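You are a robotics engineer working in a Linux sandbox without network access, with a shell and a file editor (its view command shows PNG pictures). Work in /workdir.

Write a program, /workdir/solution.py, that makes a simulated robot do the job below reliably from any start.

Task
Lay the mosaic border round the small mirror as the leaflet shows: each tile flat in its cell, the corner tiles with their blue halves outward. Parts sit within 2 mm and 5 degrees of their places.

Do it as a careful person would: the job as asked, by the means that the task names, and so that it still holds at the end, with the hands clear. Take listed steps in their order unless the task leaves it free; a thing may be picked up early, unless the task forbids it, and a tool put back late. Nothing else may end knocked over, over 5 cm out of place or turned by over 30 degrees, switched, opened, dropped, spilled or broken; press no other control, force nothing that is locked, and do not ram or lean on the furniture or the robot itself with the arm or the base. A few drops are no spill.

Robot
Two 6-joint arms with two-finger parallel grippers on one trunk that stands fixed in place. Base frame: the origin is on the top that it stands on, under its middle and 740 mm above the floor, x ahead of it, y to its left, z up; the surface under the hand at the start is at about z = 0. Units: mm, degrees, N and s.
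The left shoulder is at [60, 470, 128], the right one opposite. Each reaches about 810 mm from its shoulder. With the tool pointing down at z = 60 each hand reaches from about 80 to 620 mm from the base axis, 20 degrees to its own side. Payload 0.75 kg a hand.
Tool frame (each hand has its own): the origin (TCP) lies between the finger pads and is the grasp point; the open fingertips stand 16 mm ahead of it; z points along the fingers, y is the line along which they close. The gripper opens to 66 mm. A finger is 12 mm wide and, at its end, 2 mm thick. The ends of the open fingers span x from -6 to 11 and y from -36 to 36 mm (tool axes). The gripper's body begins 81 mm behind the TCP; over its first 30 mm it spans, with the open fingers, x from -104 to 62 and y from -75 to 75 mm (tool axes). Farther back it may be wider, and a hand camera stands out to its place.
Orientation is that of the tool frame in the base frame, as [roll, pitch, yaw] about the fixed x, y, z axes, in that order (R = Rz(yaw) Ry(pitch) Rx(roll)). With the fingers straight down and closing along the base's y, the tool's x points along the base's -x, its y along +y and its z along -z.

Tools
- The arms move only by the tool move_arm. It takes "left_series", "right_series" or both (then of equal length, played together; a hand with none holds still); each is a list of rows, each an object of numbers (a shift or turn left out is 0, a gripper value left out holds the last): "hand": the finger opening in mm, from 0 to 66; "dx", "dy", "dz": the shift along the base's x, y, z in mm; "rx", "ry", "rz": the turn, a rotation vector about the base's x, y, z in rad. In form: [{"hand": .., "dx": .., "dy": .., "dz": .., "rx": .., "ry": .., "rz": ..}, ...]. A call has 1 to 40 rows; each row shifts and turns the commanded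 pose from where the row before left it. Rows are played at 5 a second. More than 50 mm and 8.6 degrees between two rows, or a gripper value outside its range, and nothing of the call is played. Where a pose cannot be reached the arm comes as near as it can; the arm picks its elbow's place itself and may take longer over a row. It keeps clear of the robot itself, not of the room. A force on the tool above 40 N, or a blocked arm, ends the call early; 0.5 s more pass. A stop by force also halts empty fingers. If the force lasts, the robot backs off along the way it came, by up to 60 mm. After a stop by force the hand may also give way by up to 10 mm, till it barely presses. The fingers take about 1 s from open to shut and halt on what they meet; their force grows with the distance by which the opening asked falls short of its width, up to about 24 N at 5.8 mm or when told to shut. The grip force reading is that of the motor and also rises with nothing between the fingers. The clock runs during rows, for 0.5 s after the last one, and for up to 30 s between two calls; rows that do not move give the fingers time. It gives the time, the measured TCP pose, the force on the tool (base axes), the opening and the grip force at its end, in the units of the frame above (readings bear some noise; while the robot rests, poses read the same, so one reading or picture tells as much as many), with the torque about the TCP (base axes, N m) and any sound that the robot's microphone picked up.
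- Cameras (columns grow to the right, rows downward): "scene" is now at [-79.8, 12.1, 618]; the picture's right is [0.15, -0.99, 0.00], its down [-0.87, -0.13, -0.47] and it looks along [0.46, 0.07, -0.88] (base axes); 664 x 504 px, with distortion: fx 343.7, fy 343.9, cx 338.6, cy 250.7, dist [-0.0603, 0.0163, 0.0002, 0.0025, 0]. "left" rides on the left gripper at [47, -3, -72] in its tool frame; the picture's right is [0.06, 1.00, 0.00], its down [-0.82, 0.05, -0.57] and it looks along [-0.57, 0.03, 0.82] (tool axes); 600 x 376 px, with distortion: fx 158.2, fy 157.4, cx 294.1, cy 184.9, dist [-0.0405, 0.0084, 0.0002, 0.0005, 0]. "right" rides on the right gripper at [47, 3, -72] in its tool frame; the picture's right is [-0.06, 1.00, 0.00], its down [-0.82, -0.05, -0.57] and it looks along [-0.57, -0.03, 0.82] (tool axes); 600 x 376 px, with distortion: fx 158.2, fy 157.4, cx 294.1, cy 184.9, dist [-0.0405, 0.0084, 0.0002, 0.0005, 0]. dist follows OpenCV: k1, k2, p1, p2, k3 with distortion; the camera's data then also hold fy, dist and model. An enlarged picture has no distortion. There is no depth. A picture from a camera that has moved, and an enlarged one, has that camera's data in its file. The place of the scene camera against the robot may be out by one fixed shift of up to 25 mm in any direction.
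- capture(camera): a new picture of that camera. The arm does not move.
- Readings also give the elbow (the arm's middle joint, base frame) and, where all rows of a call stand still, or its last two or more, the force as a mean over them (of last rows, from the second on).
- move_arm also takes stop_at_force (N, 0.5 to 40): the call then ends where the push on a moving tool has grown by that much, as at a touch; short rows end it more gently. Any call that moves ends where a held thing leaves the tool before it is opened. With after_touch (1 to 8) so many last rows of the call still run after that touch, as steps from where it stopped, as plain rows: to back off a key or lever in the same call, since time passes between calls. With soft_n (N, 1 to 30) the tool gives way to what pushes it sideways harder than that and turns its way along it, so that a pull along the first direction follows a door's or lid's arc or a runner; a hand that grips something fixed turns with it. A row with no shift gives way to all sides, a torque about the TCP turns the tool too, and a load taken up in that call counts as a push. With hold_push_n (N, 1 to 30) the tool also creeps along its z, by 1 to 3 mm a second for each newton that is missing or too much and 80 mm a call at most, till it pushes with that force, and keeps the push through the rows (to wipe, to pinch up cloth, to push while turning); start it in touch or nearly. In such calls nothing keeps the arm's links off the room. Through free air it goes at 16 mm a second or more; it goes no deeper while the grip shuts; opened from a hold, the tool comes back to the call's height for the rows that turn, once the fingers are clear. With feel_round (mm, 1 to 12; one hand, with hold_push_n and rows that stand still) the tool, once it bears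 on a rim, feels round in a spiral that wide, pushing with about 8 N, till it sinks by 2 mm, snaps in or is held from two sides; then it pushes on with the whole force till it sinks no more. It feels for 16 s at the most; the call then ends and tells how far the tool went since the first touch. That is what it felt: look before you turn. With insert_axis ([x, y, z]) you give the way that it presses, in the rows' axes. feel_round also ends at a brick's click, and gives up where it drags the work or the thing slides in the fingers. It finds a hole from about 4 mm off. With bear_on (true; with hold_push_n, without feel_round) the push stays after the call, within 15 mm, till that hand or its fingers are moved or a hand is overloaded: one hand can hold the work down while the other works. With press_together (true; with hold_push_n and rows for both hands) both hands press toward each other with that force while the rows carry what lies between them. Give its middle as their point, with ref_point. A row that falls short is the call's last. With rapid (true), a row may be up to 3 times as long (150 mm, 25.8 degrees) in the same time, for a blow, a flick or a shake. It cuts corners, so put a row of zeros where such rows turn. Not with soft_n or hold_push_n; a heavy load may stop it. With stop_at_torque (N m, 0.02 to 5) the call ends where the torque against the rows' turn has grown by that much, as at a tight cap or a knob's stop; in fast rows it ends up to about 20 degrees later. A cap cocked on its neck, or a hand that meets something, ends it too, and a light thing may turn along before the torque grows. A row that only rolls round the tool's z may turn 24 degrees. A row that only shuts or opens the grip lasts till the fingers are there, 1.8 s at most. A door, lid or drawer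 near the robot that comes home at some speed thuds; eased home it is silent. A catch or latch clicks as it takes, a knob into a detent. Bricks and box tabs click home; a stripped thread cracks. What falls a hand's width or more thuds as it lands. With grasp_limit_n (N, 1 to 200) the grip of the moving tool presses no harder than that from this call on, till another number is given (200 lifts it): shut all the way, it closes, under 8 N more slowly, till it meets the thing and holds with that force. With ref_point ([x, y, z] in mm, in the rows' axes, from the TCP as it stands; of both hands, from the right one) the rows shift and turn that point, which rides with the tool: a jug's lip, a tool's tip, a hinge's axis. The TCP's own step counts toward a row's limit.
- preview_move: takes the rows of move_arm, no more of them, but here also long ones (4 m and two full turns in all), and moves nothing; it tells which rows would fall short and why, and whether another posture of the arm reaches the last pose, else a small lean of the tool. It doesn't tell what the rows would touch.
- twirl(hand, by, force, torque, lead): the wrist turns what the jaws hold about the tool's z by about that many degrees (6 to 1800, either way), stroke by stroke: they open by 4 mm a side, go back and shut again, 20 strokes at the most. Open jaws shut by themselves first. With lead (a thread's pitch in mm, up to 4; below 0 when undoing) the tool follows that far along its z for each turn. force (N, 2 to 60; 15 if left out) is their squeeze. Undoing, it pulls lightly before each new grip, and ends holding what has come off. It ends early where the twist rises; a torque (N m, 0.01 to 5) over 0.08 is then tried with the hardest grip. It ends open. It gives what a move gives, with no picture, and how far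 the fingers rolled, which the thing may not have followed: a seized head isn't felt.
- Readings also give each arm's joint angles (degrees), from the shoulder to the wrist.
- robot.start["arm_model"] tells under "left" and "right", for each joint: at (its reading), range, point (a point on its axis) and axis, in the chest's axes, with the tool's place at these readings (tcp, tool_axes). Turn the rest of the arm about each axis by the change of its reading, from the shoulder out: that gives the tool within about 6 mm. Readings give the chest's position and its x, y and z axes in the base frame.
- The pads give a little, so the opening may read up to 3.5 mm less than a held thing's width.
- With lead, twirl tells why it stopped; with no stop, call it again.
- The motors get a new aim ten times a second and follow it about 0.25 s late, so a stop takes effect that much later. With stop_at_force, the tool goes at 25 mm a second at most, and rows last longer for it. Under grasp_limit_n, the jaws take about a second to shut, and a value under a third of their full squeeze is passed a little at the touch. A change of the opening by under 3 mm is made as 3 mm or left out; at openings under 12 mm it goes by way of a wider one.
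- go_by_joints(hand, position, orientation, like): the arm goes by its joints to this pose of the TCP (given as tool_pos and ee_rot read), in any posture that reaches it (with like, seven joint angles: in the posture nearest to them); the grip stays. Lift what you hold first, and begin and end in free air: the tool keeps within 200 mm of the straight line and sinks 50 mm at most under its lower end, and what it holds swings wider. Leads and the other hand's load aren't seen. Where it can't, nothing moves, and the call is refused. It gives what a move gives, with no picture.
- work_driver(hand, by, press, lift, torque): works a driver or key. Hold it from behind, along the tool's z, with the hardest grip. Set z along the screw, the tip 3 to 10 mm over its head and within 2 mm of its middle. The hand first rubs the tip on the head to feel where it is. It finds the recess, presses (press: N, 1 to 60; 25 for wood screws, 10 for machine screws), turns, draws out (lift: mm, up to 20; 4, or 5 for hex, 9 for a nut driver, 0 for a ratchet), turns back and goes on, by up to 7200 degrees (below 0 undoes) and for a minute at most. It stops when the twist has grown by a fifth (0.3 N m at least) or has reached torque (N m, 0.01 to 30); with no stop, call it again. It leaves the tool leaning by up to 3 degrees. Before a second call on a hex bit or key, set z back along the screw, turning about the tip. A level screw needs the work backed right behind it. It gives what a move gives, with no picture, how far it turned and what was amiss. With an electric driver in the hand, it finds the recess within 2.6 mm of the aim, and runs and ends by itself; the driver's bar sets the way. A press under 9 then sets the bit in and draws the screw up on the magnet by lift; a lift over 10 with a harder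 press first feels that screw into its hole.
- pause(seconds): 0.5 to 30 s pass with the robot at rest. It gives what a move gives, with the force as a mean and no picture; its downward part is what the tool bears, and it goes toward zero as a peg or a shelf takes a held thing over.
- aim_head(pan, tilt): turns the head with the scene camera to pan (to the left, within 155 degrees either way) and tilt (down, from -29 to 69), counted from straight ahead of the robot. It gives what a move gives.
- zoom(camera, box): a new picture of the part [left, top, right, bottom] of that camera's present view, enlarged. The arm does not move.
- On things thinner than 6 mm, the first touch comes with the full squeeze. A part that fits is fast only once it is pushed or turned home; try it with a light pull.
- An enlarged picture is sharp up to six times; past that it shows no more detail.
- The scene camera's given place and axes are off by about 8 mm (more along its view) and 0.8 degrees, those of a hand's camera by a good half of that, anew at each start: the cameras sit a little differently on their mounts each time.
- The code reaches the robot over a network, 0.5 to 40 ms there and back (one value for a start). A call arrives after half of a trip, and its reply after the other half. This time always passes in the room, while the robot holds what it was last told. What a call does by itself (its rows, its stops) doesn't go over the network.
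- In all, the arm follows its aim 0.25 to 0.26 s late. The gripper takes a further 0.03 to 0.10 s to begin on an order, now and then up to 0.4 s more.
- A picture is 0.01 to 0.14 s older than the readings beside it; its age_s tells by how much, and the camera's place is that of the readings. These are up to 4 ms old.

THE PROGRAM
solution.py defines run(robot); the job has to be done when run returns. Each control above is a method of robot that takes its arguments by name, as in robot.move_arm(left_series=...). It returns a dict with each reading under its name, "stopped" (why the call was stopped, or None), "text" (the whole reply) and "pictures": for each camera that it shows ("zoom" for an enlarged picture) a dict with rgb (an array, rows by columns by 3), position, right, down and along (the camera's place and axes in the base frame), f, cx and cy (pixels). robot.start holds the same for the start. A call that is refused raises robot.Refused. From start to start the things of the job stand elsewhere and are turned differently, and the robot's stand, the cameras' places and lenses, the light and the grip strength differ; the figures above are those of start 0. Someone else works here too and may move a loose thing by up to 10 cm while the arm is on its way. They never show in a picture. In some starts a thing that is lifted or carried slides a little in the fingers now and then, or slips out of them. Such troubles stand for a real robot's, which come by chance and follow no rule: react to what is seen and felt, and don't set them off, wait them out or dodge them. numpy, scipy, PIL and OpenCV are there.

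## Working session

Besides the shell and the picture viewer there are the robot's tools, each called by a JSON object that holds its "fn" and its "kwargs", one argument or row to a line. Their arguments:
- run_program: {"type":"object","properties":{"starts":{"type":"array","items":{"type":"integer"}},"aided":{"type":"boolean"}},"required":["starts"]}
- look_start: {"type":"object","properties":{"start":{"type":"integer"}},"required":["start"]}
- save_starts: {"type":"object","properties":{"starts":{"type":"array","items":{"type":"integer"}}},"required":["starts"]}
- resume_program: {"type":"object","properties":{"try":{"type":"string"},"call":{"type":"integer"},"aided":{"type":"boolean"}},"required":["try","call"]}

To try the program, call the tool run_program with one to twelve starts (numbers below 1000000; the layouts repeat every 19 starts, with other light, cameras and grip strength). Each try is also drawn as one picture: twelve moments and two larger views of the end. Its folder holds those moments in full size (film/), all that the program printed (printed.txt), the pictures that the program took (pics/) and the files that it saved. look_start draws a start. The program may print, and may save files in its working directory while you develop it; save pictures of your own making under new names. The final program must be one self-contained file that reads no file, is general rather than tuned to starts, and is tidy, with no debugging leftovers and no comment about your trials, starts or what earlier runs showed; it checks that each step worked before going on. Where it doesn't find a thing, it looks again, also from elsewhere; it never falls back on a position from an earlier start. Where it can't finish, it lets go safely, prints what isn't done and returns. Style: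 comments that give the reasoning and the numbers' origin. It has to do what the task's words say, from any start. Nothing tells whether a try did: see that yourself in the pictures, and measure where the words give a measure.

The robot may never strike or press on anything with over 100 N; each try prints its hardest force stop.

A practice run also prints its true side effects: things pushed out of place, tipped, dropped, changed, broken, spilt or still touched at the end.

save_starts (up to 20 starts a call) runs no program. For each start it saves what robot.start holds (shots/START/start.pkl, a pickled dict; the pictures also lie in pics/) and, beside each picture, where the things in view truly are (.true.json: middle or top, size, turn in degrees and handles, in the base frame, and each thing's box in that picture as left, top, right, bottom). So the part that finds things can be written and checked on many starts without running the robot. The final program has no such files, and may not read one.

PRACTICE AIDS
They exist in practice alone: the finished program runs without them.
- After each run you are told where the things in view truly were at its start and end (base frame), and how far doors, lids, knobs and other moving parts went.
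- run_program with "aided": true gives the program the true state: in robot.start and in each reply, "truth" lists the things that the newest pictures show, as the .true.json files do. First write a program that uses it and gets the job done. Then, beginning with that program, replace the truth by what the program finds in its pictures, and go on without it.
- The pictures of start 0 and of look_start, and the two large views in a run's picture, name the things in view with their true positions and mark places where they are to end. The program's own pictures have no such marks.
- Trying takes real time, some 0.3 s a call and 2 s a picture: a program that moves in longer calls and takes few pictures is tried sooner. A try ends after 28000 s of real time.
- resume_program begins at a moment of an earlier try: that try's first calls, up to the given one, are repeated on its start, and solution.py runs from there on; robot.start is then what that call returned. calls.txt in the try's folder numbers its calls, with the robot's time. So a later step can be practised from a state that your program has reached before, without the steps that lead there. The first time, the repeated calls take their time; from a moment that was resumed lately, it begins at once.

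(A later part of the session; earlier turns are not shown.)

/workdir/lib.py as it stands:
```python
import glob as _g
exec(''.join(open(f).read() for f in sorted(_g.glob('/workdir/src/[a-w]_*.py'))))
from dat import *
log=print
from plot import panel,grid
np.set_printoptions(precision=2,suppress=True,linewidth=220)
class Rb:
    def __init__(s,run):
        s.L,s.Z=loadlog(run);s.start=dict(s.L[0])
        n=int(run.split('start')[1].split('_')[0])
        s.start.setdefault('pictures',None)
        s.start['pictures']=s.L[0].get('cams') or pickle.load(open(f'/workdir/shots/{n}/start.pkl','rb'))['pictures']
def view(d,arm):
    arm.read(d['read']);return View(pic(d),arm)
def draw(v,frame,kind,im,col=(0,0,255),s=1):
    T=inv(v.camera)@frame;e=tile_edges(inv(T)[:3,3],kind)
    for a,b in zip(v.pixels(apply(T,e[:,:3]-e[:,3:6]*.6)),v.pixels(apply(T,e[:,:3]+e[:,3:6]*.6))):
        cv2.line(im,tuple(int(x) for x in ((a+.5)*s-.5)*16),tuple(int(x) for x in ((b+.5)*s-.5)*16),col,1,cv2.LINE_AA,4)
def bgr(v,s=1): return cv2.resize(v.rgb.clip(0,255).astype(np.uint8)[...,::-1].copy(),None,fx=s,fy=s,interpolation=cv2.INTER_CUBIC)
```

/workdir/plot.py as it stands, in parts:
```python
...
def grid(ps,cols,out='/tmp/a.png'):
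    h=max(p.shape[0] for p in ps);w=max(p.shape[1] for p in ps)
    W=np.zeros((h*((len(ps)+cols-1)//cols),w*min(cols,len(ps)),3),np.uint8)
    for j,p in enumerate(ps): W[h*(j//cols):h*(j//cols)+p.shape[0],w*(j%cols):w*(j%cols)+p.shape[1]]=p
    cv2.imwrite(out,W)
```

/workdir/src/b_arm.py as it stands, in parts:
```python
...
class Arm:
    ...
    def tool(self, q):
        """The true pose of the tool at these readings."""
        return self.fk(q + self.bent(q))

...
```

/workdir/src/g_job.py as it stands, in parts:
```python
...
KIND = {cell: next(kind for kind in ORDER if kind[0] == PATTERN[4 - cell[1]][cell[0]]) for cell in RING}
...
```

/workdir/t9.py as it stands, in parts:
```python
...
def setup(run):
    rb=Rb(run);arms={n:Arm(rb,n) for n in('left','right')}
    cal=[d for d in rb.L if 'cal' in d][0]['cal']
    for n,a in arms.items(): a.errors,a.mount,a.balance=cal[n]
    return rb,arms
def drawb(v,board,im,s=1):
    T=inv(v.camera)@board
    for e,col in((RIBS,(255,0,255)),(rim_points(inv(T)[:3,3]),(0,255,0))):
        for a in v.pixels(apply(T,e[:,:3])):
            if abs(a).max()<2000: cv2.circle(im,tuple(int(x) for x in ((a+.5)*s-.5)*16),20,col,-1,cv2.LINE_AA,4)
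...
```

View /tmp/a.png

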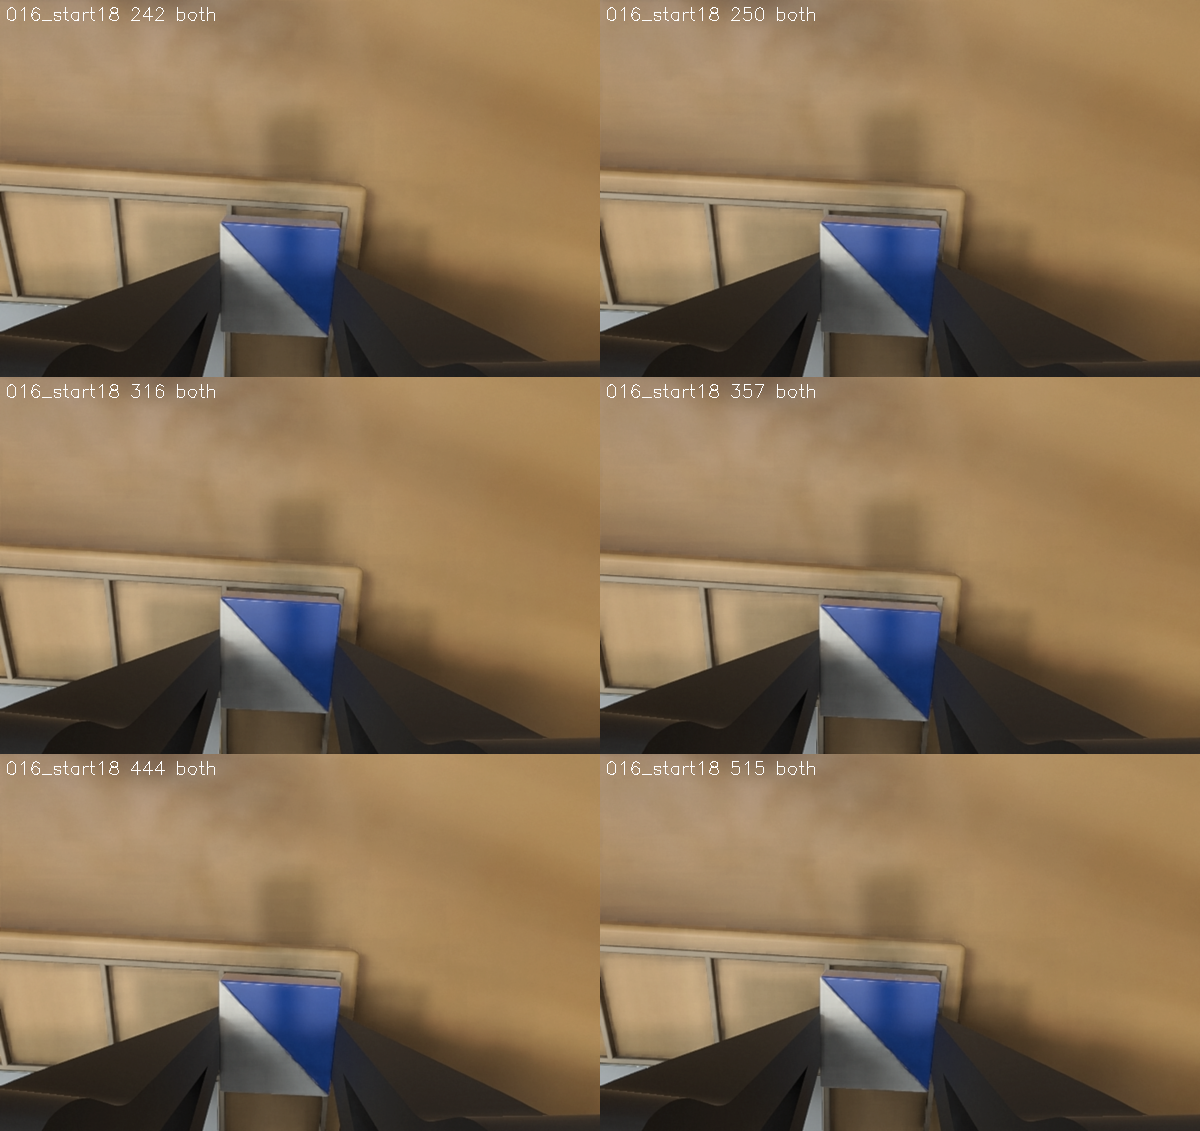

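```bash
cd /workdir && sed -n 565,705p runs/016_start10/dbg.txt | cut -c1-170 | grep -v loose
```

```text
   board change [-0.04  0.26  0.55] [-0.06 -0.22 -0.12] z -0.1 51 54
   lie (5, 3) [-0.53 -0.24 -0.58] yaw 0.2 tilt 2.2 0.98 yellow 1.00
   board change [ 0.22 -0.54 -0.61] [-0.16  0.07  0.03] z -0.7 67 67
   lie (5, 3) [-0.49 -0.01 -0.75] yaw 0.1 tilt 0.7 0.99 yellow 1.00
   check (5, 3) [-0.45 -0.04 -0.78] yaw 0.2 tilt 0.7 True True TRUE two-colour d 31 tilt 5 z [27.0, 41.0]
   LAID (5, 3) TRUE two-colour d 30 tilt 5 z [27.0, 41.0]
blue [ 393.63 -133.87   14.45] call 859
  plan right 0.3 True tool yaw 144 tilt 0
   tile blue [ 393.14 -133.21   11.13] yaw 55.2 tilt 0.9 borne 0.87 sure 0.72 TRUE blue d 8 tilt 0 z [10.0, 21.0]
   again [ 393.36 -133.58   14.17] yaw 54.5 tilt 3.7 borne 0.87
   gripped 26.9 off [-0.2   0.71  3.34]
   held [ 0.04  0.16 15.74] change [-0.16  2.17 -4.08] [2.96 4.64 2.64] borne 0.68 open 26.9
  lay (3, 0) 3
   held [ 0.6   0.21 14.84] change [-0.15 -0.51  0.92] [ 0.03 -0.05 -0.04] borne 0.73 open 26.9
   board change [ 0.28 -0.3   0.09] [ 0.33  0.03 -0.41] z -0.6 29 31
   held [ 0.84  0.2  13.96] change [-0.07 -0.19  0.89] [0.37 0.04 0.08] borne 0.71 open 26.9
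   board change [-0.51  0.36 -0.12] [-0.07  0.06  0.35] z -0.7 18 18
   low [ 0.22 -1.68  5.19 -0.12 -0.17 -0.32]
   held [ 0.87  0.17 13.9 ] change [ 0.02 -0.03  0.06] [0.04 0.07 0.02] borne 0.68 open 26.9
   board change [ 0.17 -0.07 -0.15] [ 0.06 -0.03 -0.05] z -0.8 17 17
   low [ 0.51  0.63  5.07  0.59 -0.22 -0.2 ]
   held [ 0.71  0.07 14.16] change [ 0.13  0.14 -0.26] [ 0.19 -0.2  -0.05] borne 0.79 open 26.9
   board change [-0.7  -0.06 -0.1 ] [-0.01  0.01 -0.14] z -0.9 18 18
   down [-0.3  -0.43  1.43 -0.16  0.08  0.23] out 0.50 top 1.49 push -1.5
   board change [ 0.4  -1.1  -4.58] [0.19 1.34 0.98] z -5.5 63 83
   lie (3, 0) [0.05 0.56 0.27] yaw -1.7 tilt 8.3 0.78 blue 1.00
   board change [-0.21  1.62  6.09] [-0.38 -1.34 -0.16] z 0.6 16 34
   board [222.65 -12.7   23.03] 8.7 0.2 (155, 196)
   board change [-0.05  0.2   0.4 ] [ 0.3  -0.24  0.01] z 0.4 75 91
   lie (3, 0) [-1.34 -0.42 -0.51] yaw 1.1 tilt 4.7 0.77 blue 1.00
   board change [ 0.79 -0.88 -1.34] [-0.52  0.59 -0.26] z -0.9 15 23
   lie (3, 0) [-3.23  0.57  2.03] yaw -0.3 tilt 4.8 0.95 blue 1.00
   check (3, 0) [-2.26 -0.16  1.29] yaw 1.1 tilt 4.8 True True TRUE blue d 9 tilt 6 z [22.0, 36.0]
   PERCHED (3, 0) TRUE blue d 10 tilt 6 z [22.0, 36.0]
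blue [248.02 -72.27  25.64] call 894
  plan right 0.2 True tool yaw -171 tilt 1
   tile blue [244.83 -71.66  27.74] yaw 7.3 tilt 8.0 borne 0.77 sure 0.95 TRUE blue d 7 tilt 6 z [22.0, 36.0]
   again [243.83 -71.62  26.12] yaw -82.0 tilt 7.9 borne 0.79
   gripped 26.9 off [0.69 1.14 0.56]
   held [ 1.67  0.31 13.69] change [0.31 0.32 0.74] [-2.57 -0.93  1.84] borne 0.86 open 26.9
  lay (3, 0) 1
   held [ 1.38 -0.05 14.19] change [-0.37 -0.26 -0.5 ] [ 0.64 -0.24 -0.37] borne 0.79 open 26.9
   board change [-0.46  0.43  1.17] [ 0.33 -0.5  -0.31] z 0.2 29 29
   held [ 1.47 -0.13 13.58] change [-0.07  0.08  0.61] [-0.52 -0.3   0.45] borne 0.76 open 26.9
   board change [-0.42 -0.03 -0.6 ] [-0.07  0.17  0.28] z -0.4 18 18
   low [-0.41 -1.61  5.82  0.11 -0.57  0.32]
   held [ 1.3  -0.15 13.8 ] change [-0.03 -0.16 -0.22] [ 0.24  0.02 -0.36] borne 0.71 open 26.9
   board change [-0.23 -0.06 -0.01] [ 0.02 -0.02 -0.03] z -0.4 16 16
   low [ 0.94  0.28  4.54  0.56 -1.19 -0.45]
   held [ 1.29 -0.17 13.76] change [-0.01 -0.01  0.04] [ 0.65  0.17 -0.07] borne 0.72 open 26.9
   board change [ 0.03  0.03 -0.03] [-0.    0.01  0.01] z -0.4 17 17
   low [ 0.34  0.63  4.81  0.5  -0.36 -0.13]
   held [ 0.91 -0.22 14.29] change [-0.07 -0.36 -0.54] [-0.01  0.17 -0.12] borne 0.74 open 26.9
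   board change [ 0.2  -0.03  0.05] [ 0.   -0.   -0.02] z -0.4 17 17
   down [ 0.29 -0.11  0.35 -0.07 -0.17 -0.21] out 0.36 top 0.41 push -1.2
   board change [0.28 0.04 0.23] [-0.03  0.    0.09] z -0.1 72 82
   lie (3, 0) [-1.35 -0.57  1.01] yaw -0.7 tilt 4.9 0.96 blue 1.00
   board change [-0.16 -1.1  -0.74] [ 0.02 -0.03  0.15] z -0.9 34 41
   lie (3, 0) [-1.53 -0.11  1.72] yaw -1.0 tilt 5.2 0.96 blue 1.00
   check (3, 0) [-0.86 -0.39  1.38] yaw -0.7 tilt 5.2 True True TRUE blue d 7 tilt 5 z [22.0, 36.0]
   board change [-0.15  0.93  1.1 ] [ 0.21 -0.35  0.04] z 0.2 73 89
   lie (3, 0) [-0.95 -0.65 -0.13] yaw 0.1 tilt 2.8 0.87 blue 1.00
   board change [-0.98 -0.04  0.43] [ 0.25  0.12 -0.11] z 0.7 18 23
   lie (3, 0) [-0.66 -0.57  0.76] yaw -0.9 tilt 5.6 0.98 blue 1.00
   check (3, 0) [-0.53 -0.87  0.43] yaw 0.1 tilt 5.6 True True TRUE blue d 6 tilt 5 z [22.0, 36.0]
   PERCHED (3, 0) TRUE blue d 7 tilt 5 z [22.0, 36.0]
blue [246.2  -72.38  26.61] call 933
  plan right 0.2 True tool yaw 9 tilt 1
   tile blue [246.11 -72.64  27.42] yaw 7.8 tilt 5.4 borne 0.94 sure 1.00 TRUE blue d 7 tilt 5 z [22.0, 36.0]
   again [246.41 -72.3   27.4 ] yaw 97.9 tilt 7.9 borne 0.87
   gripped 26.9 off [ 0.22 -0.32  1.68]
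   held [ 1.31  0.   14.53] change [-0.   -0.49 -1.21] [-0.15 -0.57  1.15] borne 0.74 open 26.9
  lay (3, 0) 1
   held [ 1.31 -0.19 14.57] change [-0.19  0.   -0.04] [ 0.29  0.16 -0.36] borne 0.85 open 26.9
   board change [ 0.25  0.3  -0.1 ] [-0.49 -0.02 -1.19] z 0.6 28 32
   held [ 1.52 -0.07 13.63] change [0.13 0.21 0.93] [-0.45  0.26  0.17] borne 0.82 open 26.9
   board change [-0.03 -0.24 -1.14] [-0.03  0.24 -0.12] z -0.6 15 17
   low [ 0.56  0.42  7.35 -0.46 -0.66  0.14]
   held [ 1.57  0.07 13.52] change [0.14 0.04 0.11] [ 0.09 -0.26  0.15] borne 0.73 open 26.9
   board change [ 0.28 -0.02  0.04] [ 0.03 -0.   -0.09] z -0.5 15 17
   low [ 0.    0.65  3.69 -0.53 -0.46  0.28]
   held [ 1.74  0.05 13.23] change [-0.01  0.18  0.29] [ 0.24  0.18 -0.19] borne 0.73 open 26.9
   board change [0.44 0.03 0.1 ] [0.05 0.07 0.91] z -0.4 16 16
   down [ 0.33 -0.64  2.14 -0.97 -0.39 -0.93] out 0.95 top 2.47 push -0.4
   held [ 1.34 -0.22 14.48] change [-0.29 -0.4  -1.25] [ 0.12  0.2  -0.2 ] borne 0.87 open 26.9
   board change [-0.31  0.16  0.11] [-0.02 -0.03  0.22] z -0.3 16 16
   low [ 1.3  -0.15  5.66 -0.54 -0.53 -1.46]
   held [ 1.28 -0.26 14.61] change [-0.04 -0.07 -0.13] [-0.11 -0.1   0.03] borne 0.82 open 26.9
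   board change [-0.03 -0.05  0.02] [-0.02 -0.    0.05] z -0.3 17 17
   low [ 0.42  0.69  6.11 -0.24 -0.41 -0.08]
   held [ 1.01 -0.24 14.48] change [ 0.02 -0.27  0.13] [-0.97 -0.19  0.17] borne 0.83 open 26.9
   board change [-0.05 -0.13 -0.2 ] [ 0.02 -0.03 -0.26] z -0.5 15 17
   down [ 0.91 -0.24  1.36 -0.58 -0.96  0.26] out 1.06 top 1.73 push -2.1
   held [ 1.34 -0.16 14.18] change [0.09 0.33 0.3 ] [ 0.67 -1.11 -0.3 ] borne 0.82 open 26.9
   board change [-0.4   0.2   0.13] [-0.03 -0.01 -0.32] z -0.4 15 16
   low [ 1.69  0.56  7.19  1.07 -0.57  0.29]
   held [ 1.3  -0.23 14.21] change [-0.08 -0.04 -0.02] [-0.13  0.05 -0.14] borne 0.74 open 26.9
   board change [ 0.06 -0.16 -0.09] [ 0.01  0.01 -0.01] z -0.5 15 16
   low [ 1.3   1.04  6.39  1.2  -0.41 -0.15]
   held [ 1.37 -0.14 13.91] change [0.1  0.07 0.3 ] [-0.09  1.03  0.36] borne 0.80 open 26.9
   board change [ 0.07  0.05 -0.12] [ 0.01  0.   -0.03] z -0.6 16 17
   low [ 0.4   0.86  6.8   0.05 -0.31  0.24]
   held [ 1.63  0.05 13.43] change [0.2  0.25 0.47] [ 0.33 -0.08  0.21] borne 0.79 open 26.9
   board change [-0.06 -0.14  0.1 ] [-0.02 -0.01 -0.2 ] z -0.5 14 15
   down [ 0.86  0.24  2.55 -0.36  0.23  0.65] out 1.00 top 2.70 push 0.2
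   held [ 1.69  0.04 13.34] change [-0.01  0.06  0.1 ] [ 0.07  0.04 -0.07] borne 0.75 open 26.9
   board change [-0.12  0.   -0.29] [ 0.02 -0.02 -0.32] z -0.8 13 16
   low [ 0.63  0.13  5.56 -0.4   0.23  0.5 ]
   held [ 1.62  0.02 13.47] change [-0.03 -0.07 -0.13] [-0.12 -0.04  0.15] borne 0.77 open 26.9
   board change [-0.14  0.03 -0.08] [ 0.01  0.01 -0.08] z -0.9 12 15
   low [ 0.93  0.67  4.66 -0.17 -0.08  0.41]
   held [ 1.69  0.06 13.35] change [0.04 0.07 0.12] [ 0.14  0.06 -0.07] borne 0.77 open 26.9
   board change [ 0.13 -0.03  0.16] [-0.02  0.   -0.01] z -0.7 14 17
   low [ 0.18  0.61  4.89 -0.22  0.26  0.16]
   held [ 1.7   0.06 13.3 ] change [0.   0.01 0.05] [ 0.07  0.1  -0.14] borne 0.85 open 26.9
   board change [0.74 0.08 0.34] [0.01 0.07 0.83] z -0.3 16 16
   down [ 0.57 -0.61  2.02 -0.42  0.27 -1.12] out 0.92 top 2.19 push 1.0
   held [ 1.31 -0.27 14.55] change [-0.35 -0.39 -1.25] [ 0.1   0.15 -0.23] borne 0.85 open 26.9
   board change [-0.43 -0.06 -0.04] [-0.01 -0.03  0.2 ] z -0.4 16 16
   low [ 1.7   0.19  7.33  0.14 -0.01 -1.55]
   held [ 1.38 -0.14 13.88] change [0.14 0.07 0.68] [-0.58 -0.23  0.14] borne 0.77 open 26.9
   board change [0.17 0.07 0.06] [-0.01 -0.01 -0.02] z -0.3 17 17
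   low [ 0.03  0.4   4.91  0.34 -0.15  0.1 ]
   held [ 1.36 -0.13 13.91] change [ 0.01 -0.02 -0.04] [-0.01 -0.05 -0.04] borne 0.80 open 26.9
   board change [ 0.02 -0.03 -0.11] [ 0.02 -0.    0.04] z -0.4 16 17
   low [ 0.33  0.5   4.92  0.47 -0.26  0.13]
   held [ 1.02 -0.23 14.44] change [-0.11 -0.33 -0.53] [-0.41  0.1   0.02] borne 0.80 open 26.9
   board change [0.08 0.18 0.12] [-0.02  0.01  0.03] z -0.3 16 17
   down [-0.08 -0.29  2.    0.1  -0.48  0.03] out 0.29 top 2.14 push 1.7
   board change [0.33 0.06 0.4 ] [ 0.02 -0.08  0.09] z 0.1 76 81
   lie (3, 0) [-1.67 -0.19  1.16] yaw -0.3 tilt 4.3 0.99 blue 1.00
   board change [-0.14 -1.15 -0.87] [-0.04  0.11  0.16] z -0.8 34 43
   lie (3, 0) [-1.85  0.25  1.76] yaw -0.3 tilt 5.1 0.95 blue 1.00
   check (3, 0) [-1.17 -0.21  1.28] yaw -0.3 tilt 5.1 True True TRUE blue d 7 tilt 5 z [22.0, 36.0]
   board change [-0.11  0.91  1.21] [ 0.27 -0.4   0.01] z 0.4 79 90
   lie (3, 0) [-1.22 -0.39  0.13] yaw 0.2 tilt 1.5 0.85 blue 1.00
   board change [-0.6  -0.22  0.21] [ 0.03  0.25 -0.1 ] z 0.6 17 22
   lie (3, 0) [-1.31 -0.1   0.9 ] yaw -0.7 tilt 5.6 0.98 blue 1.00
   check (3, 0) [-0.96 -0.2   0.78] yaw 0.2 tilt 5.6 True True TRUE blue d 7 tilt 5 z [22.0, 36.0]
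   PERCHED (3, 0) TRUE blue d 8 tilt 5 z [22.0, 36.0]
blue [246.18 -72.62  26.73] call 1013
```

```bash
cd /workdir && cat > t22.py <<'E'
# show 'both'/'held'/'laid' views with the held tile and board as fitted in the run:  t22.py run lo hi [scale]
from t9 import *
rb,arms=setup(sys.argv[1]);lo,hi=int(sys.argv[2]),int(sys.argv[3])
ims=[]
for d in rb.Z:
    if not lo<=d['n']<=hi: continue
    a=arms[d['hand']];v=view(d,a);im=bgr(v)
    if 'held' in d: draw(v,a.tool(v.q)@d['held'],d['tkind'],im)
    if 'board0' in d: drawb(v,d['board'],im)
    if d['kind']=='tile': draw(v,d['frame'],'teal',im)
    cv2.putText(im,'%d %s'%(d['n'],d['kind']),(5,20),0,.6,(255,255,255));ims.append(im)
print(len(ims))
grid(ims[:int(sys.argv[4]) if len(sys.argv)>4 else 9],3 if len(ims)>4 else 2)
E
python3 t22.py 016_start10 900 930
```

```text
9
```

View /tmp/a.png

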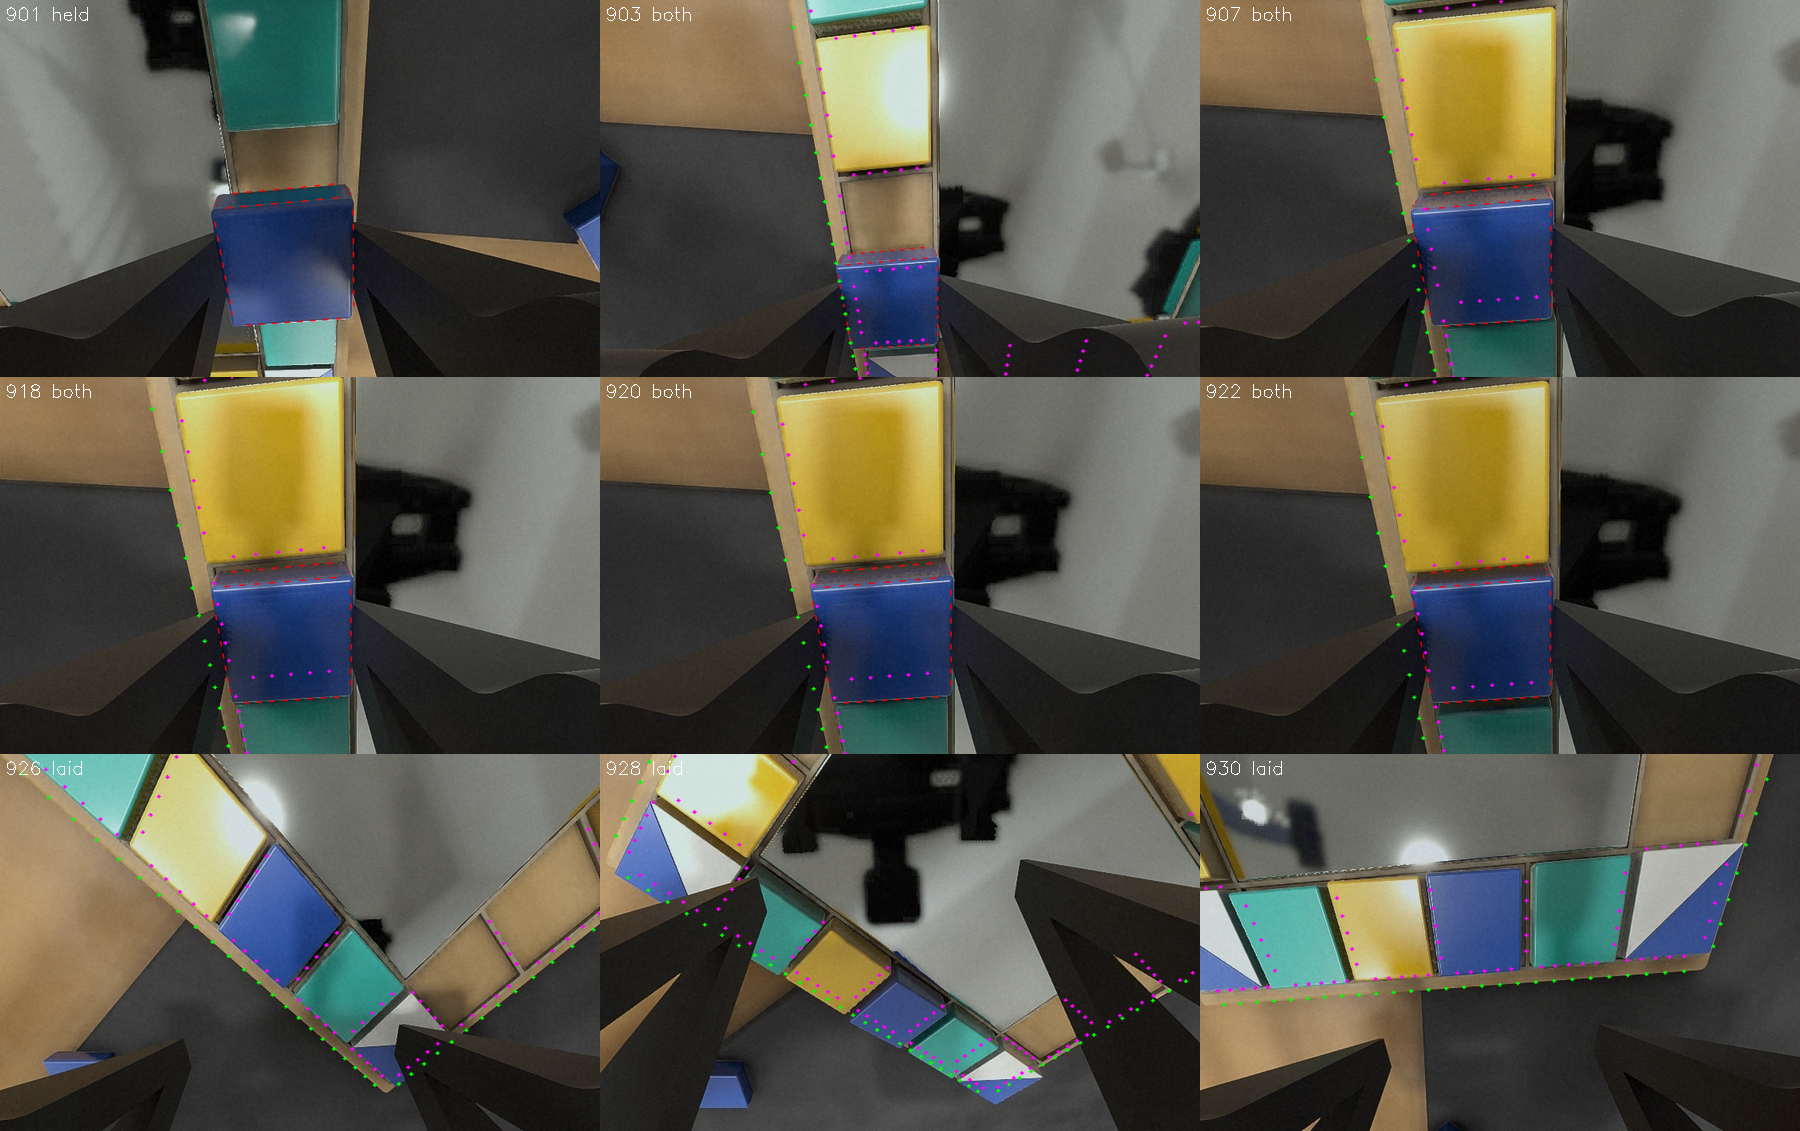

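```bash
cd /workdir && cat > t23.py <<'E'
# enlarged crop with held tile, laid tiles and ribs:  t23.py run n,n x0 y0 x1 y1 scale
from t9 import *
rb,arms=setup(sys.argv[1]);ns=[int(n) for n in sys.argv[2].split(',')]
x0,y0,x1,y1,s=map(int,sys.argv[3:8])
ims=[]
for n in ns:
    d=[d for d in rb.Z if d['n']<=n][-1]
    a=arms[d['hand']];v=view(d,a);im=bgr(v,s)
    if 'held' in d: draw(v,a.tool(v.q)@d['held'],d['tkind'],im,s=s)
    if 'board0' in d:
        drawb(v,d['board'],im,s)
        for c,f in d['laid'].items():
            if np.linalg.norm((d['board']@f-a.tool(v.q))[:2,3])<80: draw(v,d['board']@f,KIND[c],im,(255,255,255),s)
    im=im[y0*s:y1*s,x0*s:x1*s].copy()
    cv2.putText(im,'%d %s'%(d['n'],d['kind']),(5,20),0,.6,(255,255,255));ims.append(im)
grid(ims,min(len(ims),3))
E
python3 t23.py 016_start10 903,922 150 0 400 377 3
```

```text
(no output)
```

View /tmp/a.png

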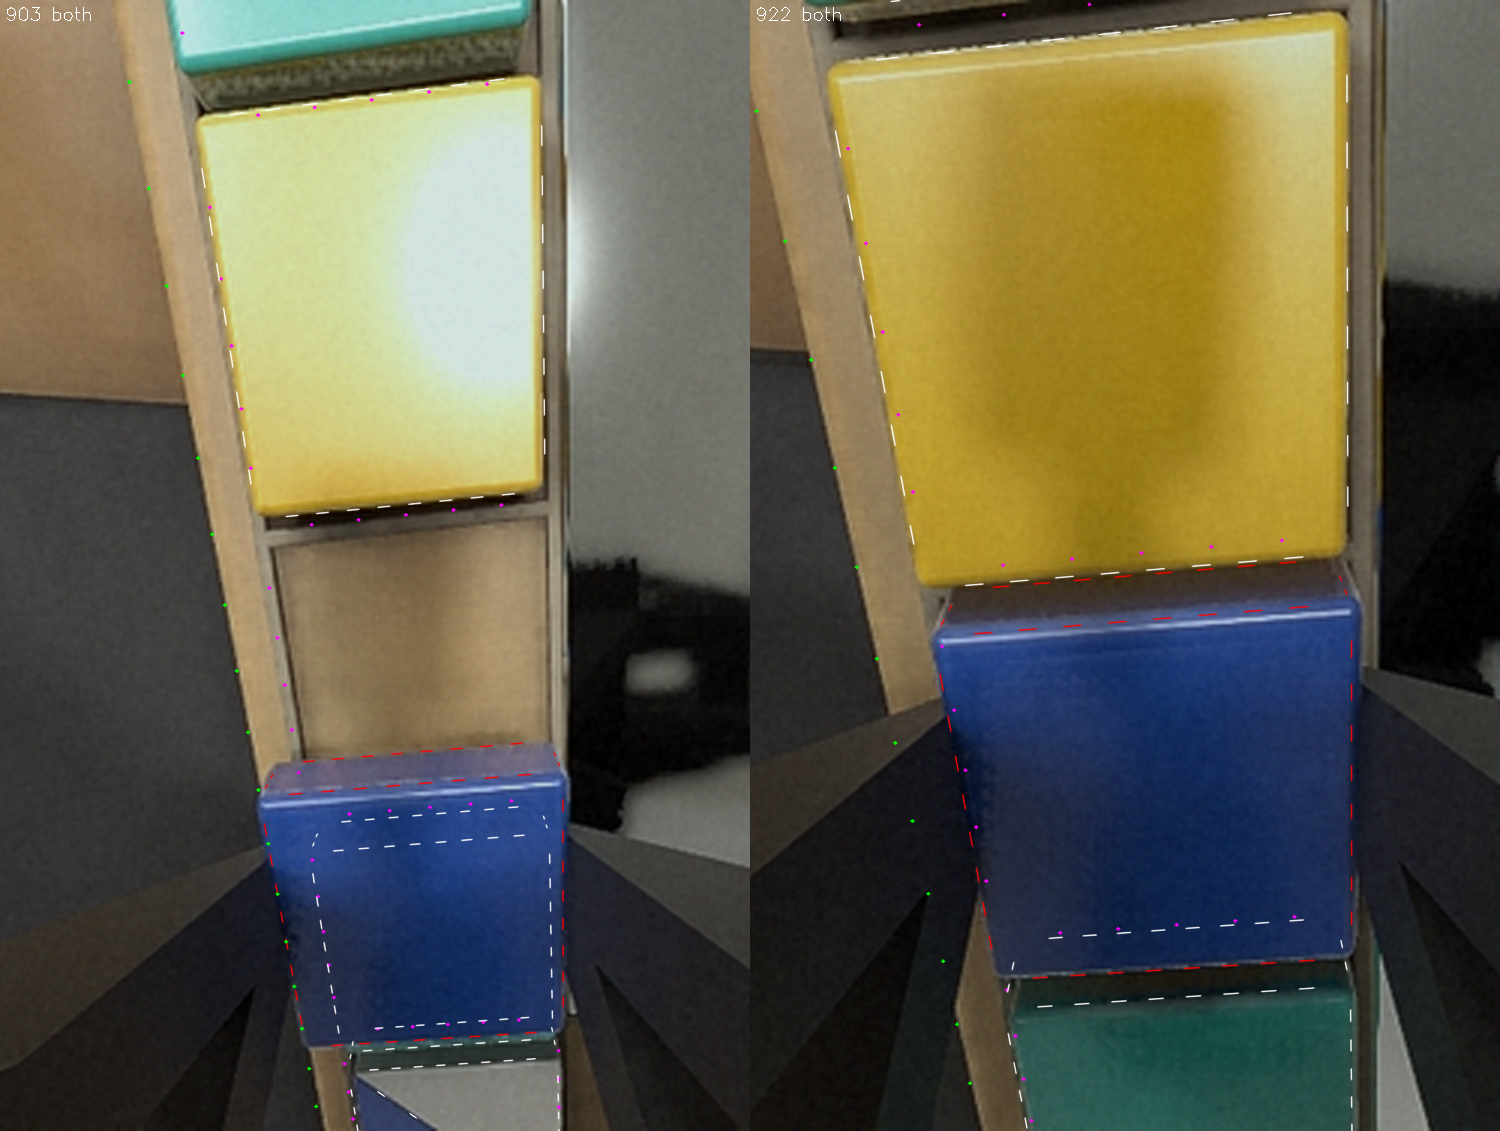

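```bash
cd /workdir && grep -n "check (2, 0)" runs/016_start10/dbg.txt | cut -c1-150; sed -n 485,545p runs/016_start5/dbg.txt | cut -c1-170 | grep -v loose
```

```text
513:   check (2, 0) [ 0.5  -0.2   0.58] yaw -0.2 tilt 0.5 True True TRUE yellow d 7 tilt 0 z [22.0, 33.0]
   held [ 0.17  0.27 18.14] change [ 0.01 -0.05  0.  ] [-0.2  -0.15 -0.06] borne 0.77 open 26.7
   board change [0.39 0.09 0.08] [ 0.02 -0.02 -0.04] z -0.6 24 24
   low [-0.04  0.37  4.48 -0.5  -0.1  -0.06]
   held [-0.11  0.24 18.44] change [-0.25  0.04 -0.33] [ 0.09 -0.04  0.12] borne 0.79 open 26.7
   board change [-0.12 -0.12 -0.06] [0.01 0.02 0.  ] z -0.5 23 23
   down [-0.9  -0.45 -0.51 -0.73  0.23  0.03] out 0.93 top -0.28 push -0.4
   held [ 0.43  0.28 17.79] change [ 0.48 -0.05  0.7 ] [ 0.06 -0.04 -0.11] borne 0.74 open 26.7
   board change [ 0.14 -0.06  0.32] [ 0.03 -0.04 -0.  ] z -0.4 23 23
   low [-0.6  -0.16  3.16 -0.49  0.04 -0.06]
   held [ 0.6   0.34 17.47] change [ 0.14 -0.07  0.33] [ 0.14 -0.3  -0.13] borne 0.78 open 26.7
   board change [-0.1   0.01 -0.26] [-0.03  0.02 -0.02] z -0.6 24 24
   low [ 0.61  0.31  4.89 -0.11 -0.57 -0.16]
   held [-0.04  0.24 18.38] change [-0.56  0.11 -0.96] [-0.15  0.57  0.26] borne 0.75 open 26.7
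   board change [0.04 0.09 0.06] [-0.    0.02  0.08] z -0.6 23 23
   down [-0.56 -0.64  0.64 -0.56  0.17  0.09] out 0.71 top 0.82 push -1.0
   board change [-0.14  0.02  0.15] [ 0.05 -0.11 -0.04] z -0.4 86 89
   lie (2, 4) [ 1.31 -0.16  0.38] yaw 1.2 tilt 5.4 0.98 blue 1.00
   board change [ 0.12  0.04 -0.49] [-0.1   0.06 -0.04] z -0.9 41 44
   lie (2, 4) [ 1.56 -0.55  1.46] yaw 1.3 tilt 4.5 0.93 blue 1.00
   check (2, 4) [ 0.88 -0.34  1.08] yaw 1.2 tilt 4.5 True True TRUE blue d 3 tilt 5 z [22.0, 36.0]
   board change [-0.55 -0.4   0.51] [ 0.12 -0.08 -0.11] z -0.4 100 103
   lie (2, 4) [ 1.63 -0.25  1.02] yaw 0.5 tilt 5.8 0.99 blue 1.00
   board change [ 1.38 -0.45  0.96] [-0.5   0.29  0.34] z 0.6 28 29
   lie (2, 4) [ 0.58 -0.68  0.87] yaw -0.1 tilt 5.8 0.99 blue 1.00
   check (2, 4) [ 0.58 -0.42  0.48] yaw 0.5 tilt 5.8 True True TRUE blue d 5 tilt 5 z [22.0, 36.0]
   PERCHED (2, 4) TRUE blue d 4 tilt 5 z [22.0, 36.0]
blue [393.38  21.28  28.77] call 682
  plan left 0.2 True tool yaw 90 tilt 1
   tile blue [393.64  21.47  27.96] yaw 0.6 tilt 2.2 borne 0.87 sure 1.00 TRUE blue d 3 tilt 5 z [22.0, 36.0]
   again [393.7   21.26  28.6 ] yaw -89.7 tilt 7.0 borne 0.79
   gripped 26.7 off [ 0.04 -0.02 -1.  ]
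   held [ 1.13  0.3  16.57] change [-0.72 -0.31 -0.57] [ 0.74 -0.51 -0.38] borne 0.86 open 26.7
  lay (2, 4) 0
   held [ 1.14  0.27 16.24] change [0.01 0.04 0.33] [0.32 0.17 0.44] borne 0.83 open 26.7
   board change [-0.82  0.74 -0.98] [ 0.56 -0.27 -0.3 ] z -0.4 36 36
   held [ 0.92  0.33 16.9 ] change [-0.22 -0.07 -0.66] [-0.17 -0.23 -0.35] borne 0.88 open 26.7
   board change [ 0.09 -0.11 -0.27] [-0.15  0.11  0.12] z -0.7 19 19
   low [-0.14 -0.5   4.82 -0.27 -0.32 -0.8 ]
   held [ 0.62  0.33 16.89] change [-0.31 -0.01  0.02] [-0.17  0.83 -0.17] borne 0.90 open 26.7
   board change [0.04 0.05 0.34] [ 0.05 -0.01  0.01] z -0.4 19 19
   low [-0.22 -0.1   2.95 -0.37  0.4  -0.1 ]
   held [ 0.78  0.3  17.12] change [ 0.16  0.03 -0.24] [ 0.26 -0.8   0.16] borne 0.85 open 26.7
   board change [0.08 0.06 0.17] [ 0.03 -0.   -0.01] z -0.2 20 20
   low [ 0.8   0.61  5.92  0.07 -0.59  0.09]
   held [ 0.6   0.3  16.91] change [-0.17  0.01  0.21] [-0.34  0.82 -0.05] borne 0.91 open 26.7
   board change [ 0.05 -0.12 -0.47] [-0.06  0.01 -0.  ] z -0.7 19 20
   down [ 0.09  0.48  1.46 -0.43  0.51  0.03] out 0.45 top 1.69 push -0.6
   board change [-0.5   0.15  0.32] [-0.03 -0.07 -0.15] z -0.4 83 89
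   lie (2, 4) [1.72 0.42 0.64] yaw 0.9 tilt 5.3 0.97 blue 1.00
   board change [ 0.36 -0.   -0.32] [-0.05 -0.03  0.13] z -0.7 38 43
   lie (2, 4) [2.09 0.17 1.5 ] yaw 1.8 tilt 4.8 0.94 blue 1.00
   check (2, 4) [1.37 0.28 1.2 ] yaw 0.9 tilt 4.8 True True TRUE blue d 3 tilt 5 z [22.0, 36.0]
   board change [-0.87 -0.19  0.24] [ 0.06  0.05 -0.14] z -0.4 99 103
   lie (2, 4) [2.1  0.6  0.28] yaw 1.4 tilt 6.1 0.94 blue 1.00
   board change [ 1.18 -0.2   0.35] [-0.2   0.08  0.38] z -0.1 22 29
   lie (2, 4) [ 1.47 -0.19  1.32] yaw 1.1 tilt 5.5 0.99 blue 1.00
   check (2, 4) [1.26 0.28 0.74] yaw 1.4 tilt 5.5 True True TRUE blue d 3 tilt 5 z [22.0, 36.0]
   PERCHED (2, 4) TRUE blue d 3 tilt 5 z [22.0, 36.0]
blue [393.72  21.71  28.33] call 714
  plan left 0.2 True tool yaw 90 tilt 0
   tile blue [394.42  20.81  29.03] yaw 91.1 tilt 8.2 borne 0.91 sure 1.00 TRUE blue d 3 tilt 5 z [22.0, 36.0]
```

```bash
cd /workdir && python3 - <<'E'
from t9 import *
rb,arms=setup('016_start5')
print([(d['n'],d['kind']) for d in rb.Z if 684<d['n']<712])
E
python3 t23.py 016_start5 691,704 150 0 400 377 3
```

```text
[(686, 'tile'), (690, 'held'), (692, 'both'), (696, 'both'), (699, 'both'), (701, 'both'), (703, 'both'), (707, 'laid'), (709, 'laid'), (711, 'laid')]
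```

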